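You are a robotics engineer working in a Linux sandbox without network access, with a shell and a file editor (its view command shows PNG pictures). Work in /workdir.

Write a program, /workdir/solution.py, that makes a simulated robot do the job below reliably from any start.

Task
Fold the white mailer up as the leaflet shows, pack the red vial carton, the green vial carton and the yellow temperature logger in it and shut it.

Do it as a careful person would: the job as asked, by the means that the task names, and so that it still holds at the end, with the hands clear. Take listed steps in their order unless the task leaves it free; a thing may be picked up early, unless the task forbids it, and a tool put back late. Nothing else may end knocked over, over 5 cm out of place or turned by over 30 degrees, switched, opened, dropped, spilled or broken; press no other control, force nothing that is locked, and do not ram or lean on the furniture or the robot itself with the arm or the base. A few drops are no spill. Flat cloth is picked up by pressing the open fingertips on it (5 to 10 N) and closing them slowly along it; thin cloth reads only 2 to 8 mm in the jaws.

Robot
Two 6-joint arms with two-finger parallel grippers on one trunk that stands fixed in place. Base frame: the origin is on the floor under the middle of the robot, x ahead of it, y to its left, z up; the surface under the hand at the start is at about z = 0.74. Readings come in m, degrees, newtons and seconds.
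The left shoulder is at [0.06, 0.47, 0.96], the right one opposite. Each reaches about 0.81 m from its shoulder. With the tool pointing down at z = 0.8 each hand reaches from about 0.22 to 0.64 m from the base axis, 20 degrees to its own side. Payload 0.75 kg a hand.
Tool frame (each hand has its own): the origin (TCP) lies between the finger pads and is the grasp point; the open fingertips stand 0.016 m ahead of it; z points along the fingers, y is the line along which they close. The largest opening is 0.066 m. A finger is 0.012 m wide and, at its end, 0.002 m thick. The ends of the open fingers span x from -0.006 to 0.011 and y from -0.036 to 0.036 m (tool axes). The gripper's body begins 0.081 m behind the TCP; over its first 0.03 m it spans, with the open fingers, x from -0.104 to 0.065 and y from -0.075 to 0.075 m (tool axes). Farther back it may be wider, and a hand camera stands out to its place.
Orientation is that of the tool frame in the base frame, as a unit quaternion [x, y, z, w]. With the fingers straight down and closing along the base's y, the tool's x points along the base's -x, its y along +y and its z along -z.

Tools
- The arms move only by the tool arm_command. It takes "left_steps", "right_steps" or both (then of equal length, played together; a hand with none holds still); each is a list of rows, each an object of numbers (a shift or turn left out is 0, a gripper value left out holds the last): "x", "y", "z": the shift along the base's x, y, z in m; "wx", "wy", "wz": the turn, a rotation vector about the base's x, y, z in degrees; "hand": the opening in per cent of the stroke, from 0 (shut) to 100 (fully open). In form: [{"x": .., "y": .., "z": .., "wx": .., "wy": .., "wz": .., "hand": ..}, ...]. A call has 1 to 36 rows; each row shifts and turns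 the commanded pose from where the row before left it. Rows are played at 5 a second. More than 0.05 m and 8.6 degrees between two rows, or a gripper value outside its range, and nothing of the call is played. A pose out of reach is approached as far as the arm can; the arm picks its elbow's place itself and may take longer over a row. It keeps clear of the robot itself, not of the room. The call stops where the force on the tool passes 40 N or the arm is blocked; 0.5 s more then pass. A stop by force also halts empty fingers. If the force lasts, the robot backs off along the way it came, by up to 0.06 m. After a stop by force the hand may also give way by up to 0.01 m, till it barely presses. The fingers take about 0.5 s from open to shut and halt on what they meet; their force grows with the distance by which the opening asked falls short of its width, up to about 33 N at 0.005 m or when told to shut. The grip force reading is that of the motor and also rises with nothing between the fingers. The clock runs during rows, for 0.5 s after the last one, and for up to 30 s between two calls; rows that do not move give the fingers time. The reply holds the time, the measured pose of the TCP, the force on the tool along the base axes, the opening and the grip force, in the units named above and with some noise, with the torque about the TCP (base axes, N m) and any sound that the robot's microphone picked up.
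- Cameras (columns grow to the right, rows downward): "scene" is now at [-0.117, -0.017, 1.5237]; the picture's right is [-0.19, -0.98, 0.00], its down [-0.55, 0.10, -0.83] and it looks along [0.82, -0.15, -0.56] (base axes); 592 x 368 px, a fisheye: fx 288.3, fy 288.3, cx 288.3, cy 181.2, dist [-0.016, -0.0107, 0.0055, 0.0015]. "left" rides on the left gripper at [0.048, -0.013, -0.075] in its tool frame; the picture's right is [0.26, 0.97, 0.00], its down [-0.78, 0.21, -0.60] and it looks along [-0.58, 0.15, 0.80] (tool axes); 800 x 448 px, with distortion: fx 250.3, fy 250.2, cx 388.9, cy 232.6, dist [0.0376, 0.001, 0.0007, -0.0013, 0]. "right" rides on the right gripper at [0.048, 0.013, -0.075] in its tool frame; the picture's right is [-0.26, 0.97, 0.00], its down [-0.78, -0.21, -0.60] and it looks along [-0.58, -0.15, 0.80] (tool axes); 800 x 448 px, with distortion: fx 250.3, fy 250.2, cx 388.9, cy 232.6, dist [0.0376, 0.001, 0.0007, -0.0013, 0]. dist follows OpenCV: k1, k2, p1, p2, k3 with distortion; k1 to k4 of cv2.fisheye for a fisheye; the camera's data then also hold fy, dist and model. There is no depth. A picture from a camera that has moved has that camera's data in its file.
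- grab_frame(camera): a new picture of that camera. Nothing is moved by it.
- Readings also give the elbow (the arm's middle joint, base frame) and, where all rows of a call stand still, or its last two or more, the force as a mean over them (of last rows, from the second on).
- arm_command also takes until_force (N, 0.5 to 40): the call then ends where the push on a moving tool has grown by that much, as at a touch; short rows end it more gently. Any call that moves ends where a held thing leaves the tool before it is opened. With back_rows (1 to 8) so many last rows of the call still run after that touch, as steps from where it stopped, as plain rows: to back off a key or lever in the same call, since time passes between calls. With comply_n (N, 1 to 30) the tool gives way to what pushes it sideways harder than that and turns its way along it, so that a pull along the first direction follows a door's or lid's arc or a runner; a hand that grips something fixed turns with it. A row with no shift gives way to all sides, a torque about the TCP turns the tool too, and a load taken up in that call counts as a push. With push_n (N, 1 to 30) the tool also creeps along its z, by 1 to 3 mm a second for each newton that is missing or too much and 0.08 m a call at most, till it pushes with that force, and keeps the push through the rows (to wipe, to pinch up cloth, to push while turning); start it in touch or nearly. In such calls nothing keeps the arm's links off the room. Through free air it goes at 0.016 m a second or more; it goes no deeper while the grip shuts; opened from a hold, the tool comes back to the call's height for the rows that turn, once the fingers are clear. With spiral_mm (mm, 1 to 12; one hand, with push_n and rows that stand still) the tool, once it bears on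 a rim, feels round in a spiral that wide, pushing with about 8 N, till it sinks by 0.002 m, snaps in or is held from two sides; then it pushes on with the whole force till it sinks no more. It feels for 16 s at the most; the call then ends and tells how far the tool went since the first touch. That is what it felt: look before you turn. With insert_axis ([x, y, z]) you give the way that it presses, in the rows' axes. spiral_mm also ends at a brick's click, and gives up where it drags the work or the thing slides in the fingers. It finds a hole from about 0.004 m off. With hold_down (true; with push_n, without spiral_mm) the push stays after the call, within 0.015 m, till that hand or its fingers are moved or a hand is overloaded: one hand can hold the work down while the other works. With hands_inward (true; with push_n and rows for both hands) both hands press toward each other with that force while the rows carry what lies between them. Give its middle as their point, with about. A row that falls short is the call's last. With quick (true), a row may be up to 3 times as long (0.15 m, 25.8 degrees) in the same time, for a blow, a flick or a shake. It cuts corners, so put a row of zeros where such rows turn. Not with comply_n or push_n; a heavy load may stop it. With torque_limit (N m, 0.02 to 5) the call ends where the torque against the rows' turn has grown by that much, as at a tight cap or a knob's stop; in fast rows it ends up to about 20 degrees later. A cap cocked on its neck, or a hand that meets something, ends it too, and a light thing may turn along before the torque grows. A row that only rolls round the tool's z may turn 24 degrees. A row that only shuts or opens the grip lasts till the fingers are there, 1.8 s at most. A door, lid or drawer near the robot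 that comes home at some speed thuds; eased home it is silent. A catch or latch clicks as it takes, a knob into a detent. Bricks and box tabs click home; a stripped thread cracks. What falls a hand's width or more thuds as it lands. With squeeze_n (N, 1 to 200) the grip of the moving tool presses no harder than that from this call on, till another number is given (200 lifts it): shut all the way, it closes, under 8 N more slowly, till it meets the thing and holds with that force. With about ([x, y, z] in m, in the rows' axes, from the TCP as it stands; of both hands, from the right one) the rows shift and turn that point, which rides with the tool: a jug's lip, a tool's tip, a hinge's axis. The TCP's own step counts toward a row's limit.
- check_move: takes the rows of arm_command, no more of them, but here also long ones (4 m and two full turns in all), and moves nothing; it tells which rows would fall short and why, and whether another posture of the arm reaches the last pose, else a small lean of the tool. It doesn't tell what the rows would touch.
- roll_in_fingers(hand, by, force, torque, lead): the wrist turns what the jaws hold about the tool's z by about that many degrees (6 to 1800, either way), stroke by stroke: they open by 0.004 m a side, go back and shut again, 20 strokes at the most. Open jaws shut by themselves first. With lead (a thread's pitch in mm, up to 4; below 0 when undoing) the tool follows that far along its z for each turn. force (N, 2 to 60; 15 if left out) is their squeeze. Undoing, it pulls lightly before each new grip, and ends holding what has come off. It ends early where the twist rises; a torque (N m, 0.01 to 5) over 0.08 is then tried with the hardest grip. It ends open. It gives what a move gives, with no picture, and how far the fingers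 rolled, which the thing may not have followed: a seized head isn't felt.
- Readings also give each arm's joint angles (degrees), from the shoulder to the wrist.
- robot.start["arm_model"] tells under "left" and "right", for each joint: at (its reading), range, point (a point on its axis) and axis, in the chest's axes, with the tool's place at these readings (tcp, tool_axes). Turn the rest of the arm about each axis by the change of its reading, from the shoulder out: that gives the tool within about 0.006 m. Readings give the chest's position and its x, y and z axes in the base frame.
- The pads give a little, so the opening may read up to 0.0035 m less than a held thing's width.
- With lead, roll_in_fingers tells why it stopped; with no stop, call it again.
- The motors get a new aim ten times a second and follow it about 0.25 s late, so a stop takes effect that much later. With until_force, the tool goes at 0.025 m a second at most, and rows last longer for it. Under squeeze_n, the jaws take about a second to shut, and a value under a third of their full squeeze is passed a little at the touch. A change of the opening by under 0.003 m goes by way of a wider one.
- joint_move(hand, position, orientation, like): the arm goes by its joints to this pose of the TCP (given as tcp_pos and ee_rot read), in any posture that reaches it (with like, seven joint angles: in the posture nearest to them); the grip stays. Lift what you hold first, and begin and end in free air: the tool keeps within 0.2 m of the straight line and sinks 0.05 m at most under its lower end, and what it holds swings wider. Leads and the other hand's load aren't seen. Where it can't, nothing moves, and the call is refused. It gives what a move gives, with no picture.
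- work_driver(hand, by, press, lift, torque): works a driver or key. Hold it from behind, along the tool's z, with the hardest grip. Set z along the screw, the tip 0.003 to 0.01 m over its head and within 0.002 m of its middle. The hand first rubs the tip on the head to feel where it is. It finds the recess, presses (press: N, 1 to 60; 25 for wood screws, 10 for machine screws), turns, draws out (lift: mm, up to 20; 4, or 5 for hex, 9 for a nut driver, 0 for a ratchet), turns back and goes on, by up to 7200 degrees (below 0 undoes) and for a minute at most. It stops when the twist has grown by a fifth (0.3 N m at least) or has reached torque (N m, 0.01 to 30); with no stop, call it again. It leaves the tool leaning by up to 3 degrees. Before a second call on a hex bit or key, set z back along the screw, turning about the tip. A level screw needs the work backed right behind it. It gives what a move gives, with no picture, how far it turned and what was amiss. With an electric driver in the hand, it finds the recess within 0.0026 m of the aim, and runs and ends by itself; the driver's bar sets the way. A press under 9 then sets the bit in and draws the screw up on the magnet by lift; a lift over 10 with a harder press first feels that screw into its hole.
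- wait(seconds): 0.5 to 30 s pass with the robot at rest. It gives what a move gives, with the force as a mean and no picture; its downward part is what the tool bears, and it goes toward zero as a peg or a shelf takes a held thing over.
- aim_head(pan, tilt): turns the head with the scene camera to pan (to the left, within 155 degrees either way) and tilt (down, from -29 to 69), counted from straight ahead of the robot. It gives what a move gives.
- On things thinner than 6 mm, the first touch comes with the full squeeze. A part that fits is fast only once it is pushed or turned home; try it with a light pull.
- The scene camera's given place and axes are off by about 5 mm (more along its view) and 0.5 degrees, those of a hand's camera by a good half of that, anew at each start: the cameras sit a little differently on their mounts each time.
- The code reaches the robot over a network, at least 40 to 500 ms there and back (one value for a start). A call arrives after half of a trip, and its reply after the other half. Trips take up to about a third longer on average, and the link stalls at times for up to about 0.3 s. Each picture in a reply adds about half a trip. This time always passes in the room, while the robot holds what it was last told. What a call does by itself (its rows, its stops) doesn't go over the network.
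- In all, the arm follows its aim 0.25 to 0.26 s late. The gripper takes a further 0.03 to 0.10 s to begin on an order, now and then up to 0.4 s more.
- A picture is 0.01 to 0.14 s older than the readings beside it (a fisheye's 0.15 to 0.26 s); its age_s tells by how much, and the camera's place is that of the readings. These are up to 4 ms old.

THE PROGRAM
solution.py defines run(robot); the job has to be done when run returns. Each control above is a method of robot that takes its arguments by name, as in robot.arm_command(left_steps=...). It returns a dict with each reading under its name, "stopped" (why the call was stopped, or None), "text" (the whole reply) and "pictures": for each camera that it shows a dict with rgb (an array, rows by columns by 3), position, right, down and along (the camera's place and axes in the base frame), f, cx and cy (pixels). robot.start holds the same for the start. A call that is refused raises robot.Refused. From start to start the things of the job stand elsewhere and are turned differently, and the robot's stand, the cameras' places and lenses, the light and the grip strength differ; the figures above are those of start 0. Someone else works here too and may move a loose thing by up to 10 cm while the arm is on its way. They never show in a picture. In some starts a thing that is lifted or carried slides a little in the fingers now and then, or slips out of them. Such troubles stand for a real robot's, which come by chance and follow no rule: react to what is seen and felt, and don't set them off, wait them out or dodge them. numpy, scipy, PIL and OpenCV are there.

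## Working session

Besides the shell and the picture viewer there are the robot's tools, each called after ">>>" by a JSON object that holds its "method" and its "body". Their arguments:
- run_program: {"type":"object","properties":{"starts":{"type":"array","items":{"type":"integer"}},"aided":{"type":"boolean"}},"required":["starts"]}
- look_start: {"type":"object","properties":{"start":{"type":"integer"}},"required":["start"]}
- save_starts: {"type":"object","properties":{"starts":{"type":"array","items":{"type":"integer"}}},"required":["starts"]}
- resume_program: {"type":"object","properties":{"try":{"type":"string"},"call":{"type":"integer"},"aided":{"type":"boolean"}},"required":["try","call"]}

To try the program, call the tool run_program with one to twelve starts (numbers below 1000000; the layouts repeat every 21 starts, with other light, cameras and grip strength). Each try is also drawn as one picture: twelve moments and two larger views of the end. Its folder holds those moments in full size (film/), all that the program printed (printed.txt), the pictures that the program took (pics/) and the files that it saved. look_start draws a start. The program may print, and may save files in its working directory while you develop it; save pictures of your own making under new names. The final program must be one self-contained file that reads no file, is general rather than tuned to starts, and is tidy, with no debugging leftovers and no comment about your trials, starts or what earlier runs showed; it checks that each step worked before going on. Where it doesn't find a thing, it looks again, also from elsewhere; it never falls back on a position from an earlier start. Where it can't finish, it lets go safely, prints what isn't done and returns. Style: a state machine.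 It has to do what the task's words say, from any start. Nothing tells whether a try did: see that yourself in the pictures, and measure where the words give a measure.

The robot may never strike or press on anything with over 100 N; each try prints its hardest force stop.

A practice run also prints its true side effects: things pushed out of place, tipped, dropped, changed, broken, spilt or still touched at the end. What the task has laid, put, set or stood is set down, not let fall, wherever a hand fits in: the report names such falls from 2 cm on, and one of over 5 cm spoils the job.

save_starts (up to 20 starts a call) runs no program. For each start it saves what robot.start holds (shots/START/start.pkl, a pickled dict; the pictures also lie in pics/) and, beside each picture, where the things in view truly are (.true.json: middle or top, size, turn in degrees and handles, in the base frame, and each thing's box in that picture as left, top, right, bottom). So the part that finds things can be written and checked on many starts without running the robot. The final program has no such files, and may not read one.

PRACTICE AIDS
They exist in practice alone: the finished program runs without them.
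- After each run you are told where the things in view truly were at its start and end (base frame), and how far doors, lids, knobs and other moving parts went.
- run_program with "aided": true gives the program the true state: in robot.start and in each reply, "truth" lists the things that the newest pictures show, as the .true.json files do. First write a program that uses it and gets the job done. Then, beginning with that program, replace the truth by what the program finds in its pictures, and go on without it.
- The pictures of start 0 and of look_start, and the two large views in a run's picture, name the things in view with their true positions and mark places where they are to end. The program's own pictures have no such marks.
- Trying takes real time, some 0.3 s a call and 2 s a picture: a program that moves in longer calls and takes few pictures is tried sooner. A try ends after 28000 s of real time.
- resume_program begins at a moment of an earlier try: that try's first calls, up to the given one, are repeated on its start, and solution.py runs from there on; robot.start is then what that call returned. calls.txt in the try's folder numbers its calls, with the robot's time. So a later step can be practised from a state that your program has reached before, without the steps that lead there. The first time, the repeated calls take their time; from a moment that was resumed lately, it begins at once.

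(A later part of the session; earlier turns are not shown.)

```bash
cd /workdir; ls; ls dev tools; wc -l dev/*.py; cat dev/rig.py
```

```text
dev
pics
runs
shots
solution.py
start0
tools
v
dev:
calib.py
debug.py
e1.py
e2.py
e3.py
e4.py
e5.py
job.py
job0.py
kin.py
lib0.py
model.py
parts.txt
rig.py
view.py

tools:
ang.py
build.py
cal.py
common.py
fric.py
geo.py
grip.py
mont.py
parts.py
rect.py
summ.py
t1.py
t2.py
t3.py
t4.py
t5.py
t6.py
t7.py
t8.py
takes.py
tips.py
vis0.py
   37 dev/calib.py
   63 dev/debug.py
   14 dev/e1.py
    9 dev/e2.py
   25 dev/e3.py
   17 dev/e4.py
   19 dev/e5.py
  189 dev/job.py
  121 dev/job0.py
  107 dev/kin.py
   45 dev/lib0.py
  112 dev/model.py
  362 dev/rig.py
  159 dev/view.py
 1279 total


# ---------------------------------------------------------------- the arms

TIP = shift(0.0034, 0, 0.016)        # the middle of the fingertips, in the tool frame
STROKE = 0.066
PARKED = np.radians([15, 0, 95])      # the first three joints of an arm that is out of the way
# How far a joint's command has to lead it, going down and going up in angle.
LEAD = np.radians([[-0.2, -1.85, -0.65, -0.2, -0.35, -0.3], [0.2, 0.0, 0.05, 0.3, 0.3, 0.3]])
STIFFNESS = np.array([130.0, 170, 230, 15, 45, 12])      # of the joints, N m/rad
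# Errors of one arm: joint offsets, the camera's turn on its mount, the shift of the hand, sag of two joints.
ERROR_SIGMA = np.r_[np.radians([1, 1.5, 1.5, 2, 2, 2]), np.radians([0.3] * 3), [0.0015] * 3, np.radians([1.5] * 2)]


FINGER_BALLS = np.array([(3, 1, 11, 6), (2, 5, -5, 11), (1, 9, -22, 16), (-1, 13, -45, 22), (-2, 14, -66, 26)]) / 1000
PALM_BALLS = np.array([(-8, y, -94, 30) for y in (-56, -28, 0, 28, 56)] + [(48, 0, -90, 36), (-80, 0, -120, 42)]
                      + [(0, 0, z, 42) for z in (-130, -170, -210)]) / 1000
DECK = np.array([(-0.3, -0.6, 0.78), (0.165, 0.6, 0.92)])      # the robot's own base, as a box


def aim(p, along, closing):
    """Fingertip pose: at p, the fingers pointing along a direction and closing along (about) another."""
    z = unit(along)
    y = unit(np.asarray(closing, float) - z * np.dot(closing, z))
    return frame(p, np.array([cross(y, z), y, z]).T)


def percent(width):
    return float(np.clip(100 * width / STROKE, 0, 100))


class Hand:
    """One arm: its readings, its command, and how its true pose differs from the read one."""

    def __init__(self, side, start):
        self.side = side
        self.sign = 1 if side == 'left' else -1
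        self.chain = Chain(start['arm_model'][side], frame(start['chest position'], np.array(start['chest axes']).T))
        self.error = np.zeros(len(ERROR_SIGMA))
        self.read(start)
        self.mount = inv(self.tcp) @ View(start['pictures'][side]).reported
        self.mount_read = self.mount
        self.opening = self.width
        self.stopped()

    def read(self, reply):
        self.tcp = frame(reply[self.side + '_tcp_pos'], Rotation.from_quat(reply[self.side + '_ee_rot']).as_matrix())
        self.q = self.chain.ik(self.tcp, np.radians(np.array(reply[self.side + '_joint angles'])[JOINTS]))[0]
        self.width = reply[self.side + '_gripper_width']
        self.force = np.array(reply[self.side + '_wrist_force'])

    def offsets(self, q, error):
        _, points, axes = self.chain.links(q)
        lever = lambda j, k: cross(points[k] - points[j], (0, 0, -1)) @ axes[j]
        sag = [0, error[12] * (lever(1, 2) + 2 * lever(1, 5) - 1.2), error[13] * (3 * lever(2, 5) - 0.8), 0, 0, 0]
        return error[:6] + sag

    def true_tcp(self, q, error=None):
        error = self.error if error is None else error
        return self.chain.fk(q + self.offsets(q, error)) @ frame(error[9:12])

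    def camera(self, q, error=None):
        error = self.error if error is None else error
        turned = rotm(error[6:9])
        tip = TIP[:3, 3]
        return self.true_tcp(q, error) @ frame(tip - turned @ tip, turned) @ self.mount

    @property
    def tip(self):
        """True pose of the fingertips."""
        return self.true_tcp(self.q) @ TIP

    @property
    def aimed(self):
        """Where the fingertips were last told to be."""
        return self.true_tcp(self.goal) @ TIP

    def balls(self, q):
        """Centres and radii of balls that fill the gripper and the forearm."""
        T, joints, _ = self.chain.links(q + self.error[:6])
        finger = FINGER_BALLS + (0, self.width / 2, 0, 0)
        tool = np.vstack([finger, finger * (1, -1, 1, 1), PALM_BALLS])
        forearm = np.linspace(joints[2], joints[4], 8)
        return np.vstack([apply(T, tool[:, :3]), forearm]), np.r_[tool[:, 3], [0.04] * 8]

    def joints_for(self, tip, q):
        """Joint readings at which the fingertips truly have this pose, and by how much that falls short."""
        q, miss = self.chain.ik(tip @ inv(TIP) @ frame(-self.error[9:12]), q + self.error[:6])
        return q - self.offsets(q - self.error[:6], self.error), miss

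    def trace(self, route, q):
        """Joint readings along a route from a first guess, or None where it cannot be followed."""
        out = [self.joints_for(route[0], q)[0]]
        for a, b in zip(route[:1] + route, route):
            d, angle = gap(a, b)
            for t in np.linspace(0, 1, int(max(d / 0.025, angle / 8)) + 2)[1:]:
                q, miss = self.joints_for(blend(a, b, t), out[-1])
                if miss > 0.002:
                    return None
                out.append(q)
        return np.array(out)

    def posture_for(self, route):
        """The joint readings at the start of a route from which it is followed best."""
        best, least = None, np.inf
        for wrist in ((0, 70, 90), (0, 70, -90), (0, -50, 90), (0, -50, -90), (100, 50, 0), (-100, 50, 0),
                      (100, -50, 0), (-100, -50, 0), np.degrees(self.q[3:])):
            q, miss = self.joints_for(route[0], np.radians(np.r_[30, 30, 100, wrist]))
            path = self.trace(route, q) if miss < 0.002 else None
            if path is not None:
                room = np.minimum(path - self.chain.limits[:, 0], self.chain.limits[:, 1] - path).min()
                room = min(room, np.abs(path[:, 4]).min() - 0.1)      # a straight wrist cannot steer
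                cost = 10 * max(0, 0.3 - room) + 0.3 * np.abs(path[0] - self.q).sum() + 0.2 * np.abs(path[:, 3]).max()
                if cost < least:
                    best, least = path[0], cost
        if best is None:
            raise Trouble(f'the {self.side} hand cannot reach its work')
        return best

    def row_to(self, goal, lead):
        """The row (tool pose and opening) that commands these joint readings, with this lead over the friction."""
        T, J = self.chain.jacobian(goal)
        load = J.T @ np.r_[self.push, cross(T[:3, :3] @ TIP[:3, 3], self.push)]
        self.goal, self.lead = goal, lead
        return {'pose': self.chain.fk(goal + lead + load / STIFFNESS)}

    def row_along(self, goal):
        return self.row_to(goal, np.clip(self.lead + 10 * (goal - self.goal), *LEAD))

    def stopped(self):
        self.command, self.goal, self.lead, self.push = self.tcp, self.q, np.zeros(6), np.zeros(3)


def split_long_rows(rows):
    """Cuts rows (hand -> list) that are longer than the robot takes into equal parts; gives each its pose."""
    out, last = {hand: [] for hand in rows}, {hand: hand.command for hand in rows}
    for both in zip(*rows.values()):
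        goals = {hand: row.get('pose', last[hand]) for hand, row in zip(rows, both)}
        parts = 1 + int(max((gap(last[hand], goals[hand]) / np.array([0.049, 8.5])).max() for hand in rows))
        for hand, row in zip(rows, both):
            out[hand] += [dict(row, pose=blend(last[hand], goals[hand], (i + 1) / parts)) for i in range(parts)]
        last = goals
    return out


def as_steps(start, rows):
    """Rows in the robot's own form: each a shift and a turn from the one before."""
    steps = []
    for before, row in zip([start] + [row['pose'] for row in rows], rows):
        change = np.r_[(row['pose'] - before)[:3, 3], np.degrees(rotv(row['pose'] @ inv(before)))]
        steps.append(dict(zip(('x', 'y', 'z', 'wx', 'wy', 'wz'), change.tolist())))
        if 'hand' in row:
            steps[-1]['hand'] = row['hand']
    return steps


class Trouble(Exception):
    """A step did not work."""


class Rig:
    """Both arms and the cameras."""

    def __init__(self, robot):
        self.robot = robot
        self.reply = robot.start
        self.hands = {side: Hand(side, robot.start) for side in SIDES}
        self.left, self.right = self.hands['left'], self.hands['right']

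    def take(self, reply):
        self.reply = reply
        for hand in self.hands.values():
            hand.read(reply)
        debug_take(self)
        return reply

    def command(self, hand, T, q):
        """Goes to a tool pose by the joints; afterwards the commanded pose is known exactly."""
        self.take(self.robot.joint_move(hand=hand.side, position=T[:3, 3].tolist(),
                                        orientation=Rotation.from_matrix(T[:3, :3]).as_quat().tolist(),
                                        like=np.degrees(np.insert(q, 2, 0)).tolist()))
        hand.command = T

    def jump(self, hand, q):
        self.command(hand, hand.chain.fk(q), q)
        hand.goal, hand.lead, hand.push = hand.q, q - hand.q, np.zeros(3)

    def other(self, hand):
        return self.right if hand is self.left else self.left

    def obstacles(self):
        """Points on everything that stands on the table."""
        return np.vstack([apply(self.box @ folded(name, self.angles), GRIDS[name]) for name in PANELS])

    def way_to(self, hand, goal):
        """Joint readings to pass on a way to a goal that keeps clear of everything."""
        things, (others, sizes) = cKDTree(self.obstacles()), self.other(hand).balls(self.other(hand).q)

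        def clearance(q):
            centres, radii = hand.balls(q)
            deck = np.linalg.norm(centres - np.clip(centres, *DECK), axis=1) + 0.015
            arm = (np.linalg.norm(centres[:, None] - others, axis=2) - sizes).min(1)
            return (np.min([things.query(centres)[0], centres[:, 2] - TABLE, deck, arm], 0) - radii).min()

        ends = [(q, hand.chain.fk(q), clearance(q)) for q in (hand.q, goal)]

        def free(a, b):
            for q in np.linspace(a, b, int(np.abs(b - a).max() / 0.04) + 3)[1:]:
                wanted = min([0.035] + [room - 0.002 + 0.06 * np.abs(q - end).max() for end, _, room in ends])
                if clearance(q) < wanted:
                    return False
            return True

        if free(hand.q, goal):
            return [goal]
        random = np.random.default_rng(0)
        sides = []
        for q, T, _ in ends:
            moved = [shift(0, hand.sign * out, up) @ T @ shift(0, 0, -back)
                     for up in (0, 0.08, 0.16, 0.24) for back in (0, 0.1) for out in (0, 0.1)]
            vias = [hand.chain.ik(pose, q)[0] for pose in moved[1:]] + [np.r_[PARKED, q[3:]]]
            vias += [np.clip(q + random.normal(0, 0.3, 6), *hand.chain.limits.T) for _ in range(15)]
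            sides.append([q] + [via for via in vias if free(q, via)])
        ways = [[a, *via, b] for a in sides[0] for b in sides[1]
                for via in ([], [np.r_[PARKED, a[3:]], np.r_[PARKED, b[3:]]])]
        length = lambda way: (0.3 * len(way) + np.abs(np.diff([hand.q, *way, goal], axis=0) * (2, 2, 2, 1, 1, 1)).max(1).sum())
        for way in sorted(ways, key=length):
            if all(free(a, b) for a, b in zip(way, way[1:])):
                way = [hand.q, *way, goal]
                return [b for a, b in zip(way, way[1:]) if np.abs(a - b).max() > 1e-3]
        raise Trouble(f'the {hand.side} hand finds no free way')

    def go(self, hand, goal):
        for q in self.way_to(hand, goal):
            self.jump(hand, q)

    def park(self, hand):
        self.go(hand, np.r_[PARKED, hand.q[3:]])

    def travel(self, hand, route, opening=None):
        """Goes through free air to the start of a route, in the posture that suits all of it."""
        q = hand.posture_for(route)
        if opening is not None and opening < hand.width - 0.002:
            self.grip({hand: opening})
        self.go(hand, q)
        if opening is not None and opening > hand.width + 0.002:
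            self.grip({hand: opening})

    def play(self, rows, **options):
        """Plays rows for one or both hands."""
        rows = split_long_rows(rows)
        while count := min(36, *map(len, rows.values())):
            steps = {hand.side + '_steps': as_steps(hand.command, part[:count]) for hand, part in rows.items()}
            reply = self.take(self.robot.arm_command(**steps, **options))
            why = reply['stopped'] or ('out of reach' if 'out of reach' in reply['text'] else '')
            slipped = re.search(r'row (\d+).*held thing left', why)
            if why and not slipped:
                for hand in self.hands.values():
                    if reply['stopped'] or f'{hand.side} hand out of reach' in reply['text']:
                        hand.stopped()
                raise Trouble(f'the arm was stopped ({why})')
            count = int(slipped[1]) if slipped else count
            for hand, part in rows.items():
                hand.command, rows[hand] = part[count - 1]['pose'], part[count:]
            if slipped:     # card that gives way in the jaws counts as a thing that has left them
                for hand in self.hands.values():
                    self.command(hand, hand.command, hand.q)

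    def move(self, paths, speed=0.12, spin=30, opening=None, push=None, settle=0, **options):
        """Takes the fingertips along paths (hand -> pose or list of poses, of equal lengths)."""
        paths = {hand: [hand.aimed] + (path if isinstance(path, list) else [path]) for hand, path in paths.items()}
        legs = len(next(iter(paths.values()))) - 1
        cost = [max(max(d / speed, a / spin) for d, a in (gap(path[i], path[i + 1]) for path in paths.values()))
                for i in range(legs)]
        clock = np.r_[0, np.cumsum(np.array(cost) + 1e-6)]
        count = int(np.ceil(clock[-1] * 5))
        goals = {hand: [] for hand in paths}
        for hand, path in paths.items():
            q = hand.goal
            for t in np.arange(1, count + 1) * clock[-1] / count:
                i = min(np.searchsorted(clock, t) - 1, legs - 1)
                q, miss = hand.joints_for(blend(path[i], path[i + 1], (t - clock[i]) / (clock[i + 1] - clock[i])), q)
                if miss > 0.003:
                    raise Trouble(f'the {hand.side} hand cannot reach {np.round(path[i + 1][:3, 3], 3)}')
                goals[hand].append(q)
        rows = {hand: [] for hand in paths}
        for hand in paths:
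            before, after = hand.push, np.array((push or {}).get(hand, (0, 0, 0)), float)
            for i, q in enumerate(goals[hand]):
                hand.push = before + (after - before) * min(1, (i + 1) / min(count, 3))
                rows[hand].append(hand.row_along(q))
        for hand, width in (opening or {}).items():
            told = before = hand.opening
            for i, row in enumerate(rows[hand]):
                now = before + (width - before) * (i + 1) / count
                if i + 1 == count or min(abs(now - told), abs(width - now)) > 0.0035:
                    row['hand'], told = percent(now), now
            hand.opening = width
        self.play(rows, **options)
        self.settle(list(paths), settle)

    def follow(self, hand, steps):
        """One row for each (fingertip pose, push)."""
        rows = []
        for tip, push in steps:
            hand.push = np.array(push, float)
            rows.append(hand.row_along(hand.joints_for(tip, hand.goal)[0]))
        self.play({hand: rows})

    def stroke(self, hand, keys, speed=0.04, spin=30):
        """Takes one hand through (fingertip pose, opening, push) keys, all three changing together."""
        rows, last, told = [], (hand.aimed, hand.opening, hand.push), hand.opening
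        for key in keys:
            d, angle = gap(last[0], key[0])
            count = max(1, round(5 * max((d + abs(key[1] - last[1]) / 2) / speed, angle / spin)))
            for t in np.arange(1, count + 1) / count:
                q, miss = hand.joints_for(blend(last[0], key[0], t), hand.goal)
                if miss > 0.003:
                    raise Trouble(f'the {hand.side} hand cannot reach {np.round(key[0][:3, 3], 3)}')
                hand.push = (1 - t) * np.array(last[2], float) + t * np.array(key[2], float)
                rows.append(hand.row_along(q))
                width = (1 - t) * last[1] + t * key[1]
                if abs(width - told) > 0.0032 or (width == 0 < told):
                    rows[-1]['hand'], told = percent(width), width
            last = key
        hand.opening = told
        self.play({hand: rows})

    def settle(self, hands, tries=2, within=0.001):
        """Corrects for what the friction has left between goal and reading."""
        for _ in range(tries):
            rows = {}
            for hand in hands:
                off = gap(hand.tip, hand.aimed)
                if off[0] > within or off[1] > 1.0:
                    e = hand.goal - hand.q
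                    edge = np.where(e > 0, np.maximum(LEAD[1], hand.lead), np.minimum(LEAD[0], hand.lead))
                    near = np.abs(edge - hand.lead) < np.radians(0.25)
                    lead = np.where(near, hand.lead + e, edge)
                    lead = np.where(np.abs(e) < np.radians(0.07), hand.lead, lead)
                    rows[hand] = [hand.row_to(hand.goal, np.clip(lead, LEAD[0] - 0.015, LEAD[1] + 0.015)), {}]
            if not rows:
                return
            self.play(rows)

    def grip(self, widths, **options):
        for hand, width in widths.items():
            hand.opening = width
        self.play({hand: [{'hand': percent(width)}, {}] for hand, width in widths.items()}, **options)

    def look(self, hand=None):
        """A picture from a hand (with the camera's true pose) or from the head."""
        name = hand.side if hand else 'scene'
        reply = self.robot.grab_frame(camera=name)
        view = View(reply['pictures'][name])
        view.hand = hand
        if hand:
            view.q = hand.chain.ik(view.reported @ inv(hand.mount_read), hand.q)[0]
            view.pose = hand.camera(view.q)
            view.opening = hand.width
        debug_view(self, view, reply)
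        return view
```

```bash
cd /workdir; cat dev/model.py dev/debug.py dev/job0.py
```

```text
# ---------------------------------------------------------------- the mailer
# Its frame: origin on the table under the middle of the floor, x toward the lid, y left, z up.

CARD = 0.003
TABLE = 0.74


def mirrored(half):
    return half + [(u, -v) for u, v in reversed(half)]


def build_panels():
    """name -> (parent, a point of the crease, its axis, outline), all as on the flat blank."""
    table = {'floor': (None, (0, 0), (1, 0), mirrored([(-54, 93), (54, 93)])),
             'front': ('floor', (-54, 0), (0, 1), mirrored([(-117, 90), (-54, 90)])),
             'back': ('floor', (54, 0), (0, -1), mirrored([(54, 90), (117, 90)])),
             'lid': ('back', (117, 0), (0, -1), mirrored([(117, 82), (221.5, 82)])),
             'tuck': ('lid', (221.5, 0), (0, -1),
                      mirrored([(221.5, 77.5), (258, 77.5), (268, 75), (275.5, 67), (277.5, 58)]))}
    ear = [(57, 90), (57, 135), (61, 139), (99.5, 139), (113.5, 114), (115, 90)]
    for s, side in ((1, 'left'), (-1, 'right')):
        for name, parent, v, shape in (
                ('front ear', 'front', 90, [(-u, v) for u, v in reversed(ear)]),
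                ('back ear', 'back', 90, ear),
                ('outer', 'floor', 93.2, [(-55, 93.2), (-55, 156.3), (55, 156.3), (55, 93.2)]),
                ('top', side + ' outer', 156.3, [(-51, 156.3), (-51, 163.1), (51, 163.1), (51, 156.3)]),
                ('inner', side + ' top', 163.1, [(-51, 163.1), (-48, 224), (48, 224), (51, 163.1)]),
                ('wing', 'lid', 82, [(120, 82), (125, 98), (135, 111), (148, 124), (164, 135.5), (196, 135.5),
                                     (215, 82)])):
            table[side + ' ' + name] = (parent, (0, s * v), (s, 0), [(a, s * b) for a, b in shape[::s]])
    return {name: (parent, np.r_[np.array(point) / 1000, CARD / 2], np.r_[axis, 0.0], np.array(shape) / 1000)
            for name, (parent, point, axis, shape) in table.items()}


PANELS = build_panels()


def folded(name, angles):
    """Takes points of a panel from the flat blank to where they are with the creases at these angles."""
    parent, point, axis, _ = PANELS[name]
    if parent is None:
        return np.eye(4)
    return folded(parent, angles) @ turn(axis, angles.get(name, 0), point)


def panel_grid(outline, spacing):
    """Points spread over a flat panel and round its rim."""
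    low, high = outline.min(0), outline.max(0)
    grid = np.stack(np.meshgrid(*map(np.arange, low + spacing / 2, high, [spacing] * 2)), -1).reshape(-1, 2)
    inner = [p for p in grid if cv2.pointPolygonTest(np.float32(outline), tuple(p), False) > 0]
    rim = sample_edges([(a, b, 0) for a, b in zip(outline, np.roll(outline, -1, 0))], spacing)[0]
    points = np.vstack([outline, rim, *inner])
    return np.c_[points, np.full(len(points), CARD / 2)]


GRIDS = {name: panel_grid(panel[3], 0.012) for name, panel in PANELS.items()}


def blank_edges():
    """The flat blank's free edges and its slots."""
    runs = [[(277.5, 0), (277.5, 58), (275.5, 67), (268, 75), (258, 77.5), (224, 77.5)],
            [(214, 85), (196, 135.5), (164, 135.5), (148, 124), (135, 111), (125, 98)],
            [(114.8, 95), (113.5, 114), (99.5, 139), (62, 139)], [(55, 141), (55, 154)],
            [(50.7, 165), (48, 224), (40, 224)], [(14, 224), (-14, 224)], [(-40, 224), (-48, 224), (-50.7, 165)],
            [(-55, 154), (-55, 141)], [(-62, 139), (-99.5, 139), (-113.5, 114), (-114.8, 95)],
            [(-117, 88), (-117, 13)]]
    runs += [[(u - 11.5, 89), (u + 11.5, 89), (u + 11.5, 84), (u - 11.5, 84), (u - 11.5, 89)] for u in (-27.5, 27.5)]
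    segments = []
    for run in runs:
        for a, b in zip(run, run[1:]):
            du, dv = unit(np.subtract(b, a))
            for s in (1, -1):
                segments.append(((a[0] / 1e3, s * a[1] / 1e3, CARD), (b[0] / 1e3, s * b[1] / 1e3, CARD),
                                 (dv, -s * du, 0)))
    return sample_edges(segments, 0.004)


BLANK_EDGES = blank_edges()


def on_table(x, y, yaw, z=TABLE):
    return shift(x, y, z) @ turn((0, 0, 1), yaw)


def yaw_of(T):
    return np.degrees(np.arctan2(T[1, 0], T[0, 0]))


def find_blank(view):
    """Rough place of the flat blank in a picture, by laying its shape over the table's plane; or None."""
    cell = 0.004
    x, y = np.arange(-0.1, 0.85, cell), np.arange(-0.6, 0.6, cell)
    X, Y = np.meshgrid(x, y, indexing='ij')
    px = view.project(np.stack([X, Y, np.full_like(X, TABLE)], -1))
    grey = np.where(view.inside(px), view.sample(view.pale, px), 0)
    desk = grey[(X > 0.25) & (X < 0.62) & (np.abs(Y) < 0.45) & (grey > 0)]
    low, high = np.percentile(desk, [35, 93])
    white = np.where(grey > (low + high) / 2, 1, np.where(grey > 0.65 * low, -1, 0)).astype(np.float32)
    half, best = 76, (0, None)
    for yaw in range(-90, 91, 3):
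        R = turn((0, 0, 1), yaw)[:2, :2]
        shape = np.zeros((2 * half + 1,) * 2, np.uint8)
        for panel in PANELS.values():
            cv2.fillPoly(shape, [np.round((panel[3] @ R.T)[:, ::-1] / cell + half).astype(np.int32)], 1)
        kernel = 2.0 * shape - cv2.dilate(shape, np.ones((11, 11), np.uint8))
        score = cv2.filter2D(white, -1, kernel.astype(np.float32), borderType=cv2.BORDER_CONSTANT)
        i, j = np.unravel_index(np.argmax(score), score.shape)
        if score[i, j] / np.abs(kernel).sum() > best[0]:
            best = (score[i, j] / np.abs(kernel).sum(), on_table(x[i], y[j], yaw))
    return best[1] if best[0] > 0.4 else None
import pickle
np.set_printoptions(suppress=True, precision=1, linewidth=200)
LOG = []
TRUTH = {}
def debug_view(rig, view, reply):
    name = view.hand.side if view.hand else 'scene'
    rig.last_truth = reply.get('truth') or []
    for t in reply.get('truth') or []:
        TRUTH[t['name'].replace('white mailer ', '')] = dict(t, time=rig.reply['time'])
    LOG.append(dict(cam=name, pic=reply['pictures'][name], pose=view.pose, truth=reply.get('truth'), time=rig.reply['time'],
                    q={s: h.q for s, h in rig.hands.items()}, lead={s: h.lead for s, h in rig.hands.items()}, tip={s: h.tip for s, h in rig.hands.items()},
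                    width={s: h.width for s, h in rig.hands.items()}, box=getattr(rig, 'box', None)))
TAKES = []
def debug_take(rig):
    TAKES.append((rig.robot.n, {s: (h.command, h.q, h.force, np.array(rig.reply[s + '_ft_torque']), h.aimed, h.tip, h.push) for s, h in rig.hands.items()}))
def debug_save():
    pickle.dump(LOG, open('log.pkl', 'wb')); pickle.dump(TAKES, open('takes.pkl', 'wb'))
import base64
RESUME = None
class Counted:
    def __init__(s, robot, n=0): s._r = robot; s.n = n; s.start = robot.start; s.Refused = robot.Refused
    def __getattr__(s, k):
        f = getattr(s._r, k)
        def g(**kw):
            s.n += 1
            r = f(**kw)
            odd = [l for l in r['text'].split('\n') if not l.startswith(('time:', 'left_', 'right_', 'chest ', 'head pan', 'taken', 'left joints allow', 'right joints allow', 'truth', 'stops so far'))]
            if odd: print(f'<{s.n}>', ' / '.join(odd)[:400])
            return r
        return g
import io, types
class _P(pickle.Pickler):
    def persistent_id(s, o):
        if isinstance(o, type) and o.__module__ == Rig.__module__: return o.__name__
        if isinstance(o, Counted): return 'ROBOT'
    def reducer_override(s, o):
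        if isinstance(o, View): return (int, ())
        if type(o).__module__ == Rig.__module__ and not isinstance(o, (type, Counted)): return (object.__new__, (type(o),), o.__dict__)
        return NotImplemented
def checkpoint(rig, name, extra=None):
    rig.reply = {k: v for k, v in rig.reply.items() if k != 'pictures'}
    with open(f'ck_{name}.pkl', 'wb') as f: _P(f).dump((rig.robot.n, rig, extra))
    print('CHECKPOINT', name, rig.robot.n, 't', rig.reply['time'])
def make_rig(robot):
    c = Counted(robot)
    if RESUME is None:
        return Rig(c), None
    class U(pickle.Unpickler):
        def persistent_load(s, n): return c if n == 'ROBOT' else globals()[n]
    c.n, rig, extra = U(io.BytesIO(base64.b64decode(RESUME))).load()
    for h in rig.hands.values(): h.__dict__.setdefault('opening', h.width)
    return rig, extra
def angles_now(rig, *names):
    T = {t['name'].replace('white mailer ', ''): t for t in rig.last_truth}
    s = ' '.join(f"{n}={t['now']:.0f}" for n, t in T.items() if 'now' in t and (abs(t['now']) > 2.5 or n in names)).replace('left ', 'L').replace('right ', 'R').replace(' wall', '').replace('lid wing', 'wing')
    m = T.get('white mailer')
    return s + (f" | box {m['centre'][0]*1e3:.0f} {m['centre'][1]*1e3:.0f} {m['centre'][2]*1e3-741:.0f} {m['yaw']+90:.0f} t{m['tilt']}" if m else '')
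def report(rig, tag, hand=None, cam='none'):
    if cam != 'none': rig.look(cam)
    else: rig.last_truth = rig.reply.get('truth') or []
    extra = ''
    if hand: extra = f"tip {(inv(rig.box) @ hand.tip)[:3, 3] * 1e3} off {(inv(rig.box) @ hand.tip - inv(rig.box) @ hand.aimed)[:3, 3] * 1e3} F {hand.force}"
    print(f"[{rig.robot.n}] {tag}", extra, angles_now(rig))
def mm(*p):
    return np.array(p, float) / 1000


def pose(p, along, closing, camera=(-1, 0, 0.3), span=0.0):
    """Fingertip pose with the camera on the side nearest to a direction.

    With span (the jaws' opening), p is the end of one pad and the other lies that far along closing."""
    T = aim(p, along, closing) @ shift(0, span / 2, 0)
    return T if T[:3, 0] @ camera > 0 else T @ turn((0, 0, 1), 180)


def park(hand):
    return aim((0.33, hand.sign * 0.36, 1.02), (0, 0, -1), (0, 1, 0))

def survey(rig):
    for hand in rig.hands.values():
        rig.jump(hand, hand.joints_for(park(hand), hand.q)[0])
    rig.take(rig.robot.aim_head(pan=0, tilt=48))
    box = find_blank(rig.look())
    print('blank', box[:3, 3] * 1e3, yaw_of(box))
    seen = []
    for hand in rig.hands.values():
        s = hand.sign
        c = box[:3, 3]
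        for k, (p, lean, roll) in enumerate((((0.02, 0.10, 0.15), (-0.35, -0.35), 0), ((0.0, 0.10, 0.10), (0, -0.35), 70), ((0.0, 0.06, 0.08), (0, -0.8), 0))):
            along = (lean[0], s * lean[1], -1)
            rig.move({hand: aim(c + np.array(p) * (1, s, 1), along, (0, 1, 0)) @ turn((0, 0, 1), s * roll)}, speed=0.2, spin=38)
            view = rig.look(hand)
            if k == 0:
                hand.mount_read = inv(hand.tcp) @ view.reported
                hand.mount, _, n = fit_mount(view, hand.mount_read, hand.width)
                view.pose = hand.camera(view.q)
            fit = sight_blank(view, box)
            if fit:
                seen.append((view, *fit))
                box, rms = calibrate(list(rig.hands.values()), seen, box)
            print(hand.side, fit is not None, rms, box[:3, 3] * 1e3, yaw_of(box))
        rig.move({hand: aim(c + (0, s * 0.22, 0.14), (0, -s * 0.5, -1), (0, 1, 0))}, speed=0.2)
    rig.box = box

def true_box(rig):
    """dev only: box pose from the truth of the last picture."""
    T = {t['name'].replace('white mailer ', ''): t for t in rig.last_truth}
    ang = {n: t['now'] for n, t in T.items() if 'now' in t}
    ang = {NAMES[n]: a for n, a in ang.items() if n in NAMES}
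    A, Bp = [], []
    for n, t in T.items():
        m = 'floor' if n == 'white mailer' else NAMES.get(n)
        known = lambda m: m == 'floor' or (m in ang and known(PANELS[m][0]))
        if m in CENTRES and 'centre' in t and known(m):
            A.append(apply(folded(m, ang), np.r_[CENTRES[m], 0.0015])[:2]); Bp.append(t['centre'][:2])
    M = T.get('white mailer')
    if M:
        for du in (-0.05, 0.05): A.append((du, 0)); Bp.append(apply(on_table(*M['centre'][:2], M['yaw'] + 90), (du, 0, 0))[:2])
    A, Bp = np.array(A), np.array(Bp)
    a, b = A - A.mean(0), Bp - Bp.mean(0)
    yaw = np.degrees(np.arctan2((a[:, 0] * b[:, 1] - a[:, 1] * b[:, 0]).sum(), (a * b).sum()))
    c = Bp.mean(0) - turn((0, 0, 1), yaw)[:2, :2] @ A.mean(0)
    return on_table(*c, yaw)
NAMES = {'front wall': 'front', 'back wall': 'back', 'lid': 'lid', 'tuck flap': 'tuck'}
CENTRES = {'floor': (0, 0), 'front': (-0.0855, 0), 'back': (0.0855, 0), 'lid': (0.170, 0)}
for s_, n_ in ((1, 'left'), (-1, 'right')):
    NAMES.update({n_ + ' ' + a: n_ + ' ' + b for a, b in (('front ear', 'front ear'), ('back ear', 'back ear'), ('outer wall', 'outer'), ('wall top', 'top'), ('inner wall', 'inner'), ('lid wing', 'wing'))})
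    CENTRES.update({n_ + ' outer': (0, s_ * 0.1247), n_ + ' top': (0, s_ * 0.1597), n_ + ' inner': (0, s_ * 0.1935)})
def sync(rig, cam=None):
    rig.look(cam); B = true_box(rig); d = inv(rig.box) @ B
    print(f'   box {B[:2,3]*1e3} {yaw_of(B):.1f} moved {d[:2,3]*1e3} {yaw_of(d):.1f}', angles_now(rig).split('|')[0])
    rig.box = B
    rig.angles = dict(getattr(rig, 'angles', {}), **{NAMES[n]: t['now'] for n, t in TRUTH.items() if 'now' in t and n in NAMES})

def drag(rig, goal):
    """Presses both hands on the blank and slides it to a goal."""
    both, carry = list(rig.hands.values()), goal @ inv(rig.box)
    x, y = max(rig.box[0, 3], 0.27), rig.box[1, 3]
    at = lambda h, p, z: pose((p[0], p[1], TABLE + z), (0.1, -0.5 * h.sign, -1), (0, 1, 0))
    begin = {h: np.array([x, y + 0.085 * h.sign, TABLE]) for h in both}
    end = {h: apply(carry, begin[h]) for h in both}
    rig.move({h: at(h, begin[h], 0.04) for h in both}, opening={h: 0 for h in both})
    rig.move({h: at(h, begin[h], 0.0045) for h in both}, speed=0.06, settle=1)
    rig.move({h: at(h, begin[h], 0.004) for h in both}, speed=0.003, push={h: (0, 0, -3) for h in both})
    push = {h: 2.5 * unit(end[h] - begin[h] + 1e-6) + (0, 0, -3) for h in both}
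    rig.move({h: at(h, end[h], 0.004) for h in both}, speed=0.04, push=push)
    print('short', [(end[h] - h.tip[:3, 3]) * 1e3 for h in both], [h.force for h in both])
    rig.move({h: shift(0, 0, 0.003) @ h.tip for h in both})
    rig.move({h: at(h, end[h], 0.05) for h in both}, speed=0.08)
    rig.box = goal

def hold(rig, hand, p, along, width=0.05, force=9):
    """Presses the card down with both fingertips."""
    at = lambda z: rig.box @ pose(mm(*p, z), along, cross(along, (0, 0, 1)), camera=(0, 0, 1))
    rig.move({hand: at(40)}, opening={hand: width}, speed=0.15, spin=40)
    rig.move({hand: at(5.5)}, speed=0.06, settle=1)
    rig.move({hand: at(5)}, speed=0.001, push={hand: (0, 0, -force)})

def let_go(rig, hand, up=0.06):
    rig.move({hand: hand.aimed}, push={})
    rig.move({hand: shift(0, 0, up) @ hand.aimed}, speed=0.1)

def lift_edge(rig, hand, hinge, out, length, to=50, force=7, lean=0.3, rows=5, inward=0.0, probe=None):
    """Lifts a flat flap by the friction of one pad on its edge. hinge: a point of the crease; out: toward the edge."""
    B, out, up = rig.box, np.array(out, float), np.array([0, 0, 1.0])
    def at(degrees, r):
        a = np.radians(degrees)
        return B @ pose(hinge + r * (np.cos(a) * out + np.sin(a) * up), -lean * out - up, up - out, span=STROKE)
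    def load(degrees):
        a = np.radians(degrees)
        ray, tangent = np.cos(a) * out + np.sin(a) * up, np.cos(a) * up - np.sin(a) * out
        return B[:3, :3] @ (1.5 * min(1, degrees / 10) * tangent - force * ray)
    rig.move({hand: shift(0, 0, 0.02) @ at(0, length + 0.008)}, opening={hand: STROKE}, speed=0.15, spin=40)
    rig.move({hand: at(0, length + 0.006)}, speed=0.04, settle=2)
    steps = [(at(0, length + 0.002), (0, 0, -1.5)), (at(0, length - 0.002), (0, 0, -1.5)), (at(0, length - 0.002), load(0) / 2 + (0, 0, -1)), (at(0, length - 0.002), load(0))]
    rig.follow(hand, steps)
    print('   load', fing(rig, hand), hand.force, [h.force for h in rig.hands.values() if h is not hand], end='')
    rig.follow(hand, [(at(t * to, length - 0.002 - t * inward), load(t * to)) for t in np.arange(1, rows + 1) / rows])
    print(' top', fing(rig, hand), hand.force, [h.force for h in rig.hands.values() if h is not hand])
    if probe: probe()
    rig.move({hand: frame(B[:3, :3] @ out * 0.035) @ at(to, length)}, speed=0.05)
def fing(rig,h):
    P=[(inv(rig.box)@h.tip@shift(0,s*h.width/2,0))[:3,3]*1e3 for s in(-1,1)]
    return min(P,key=lambda p:p[2])
```

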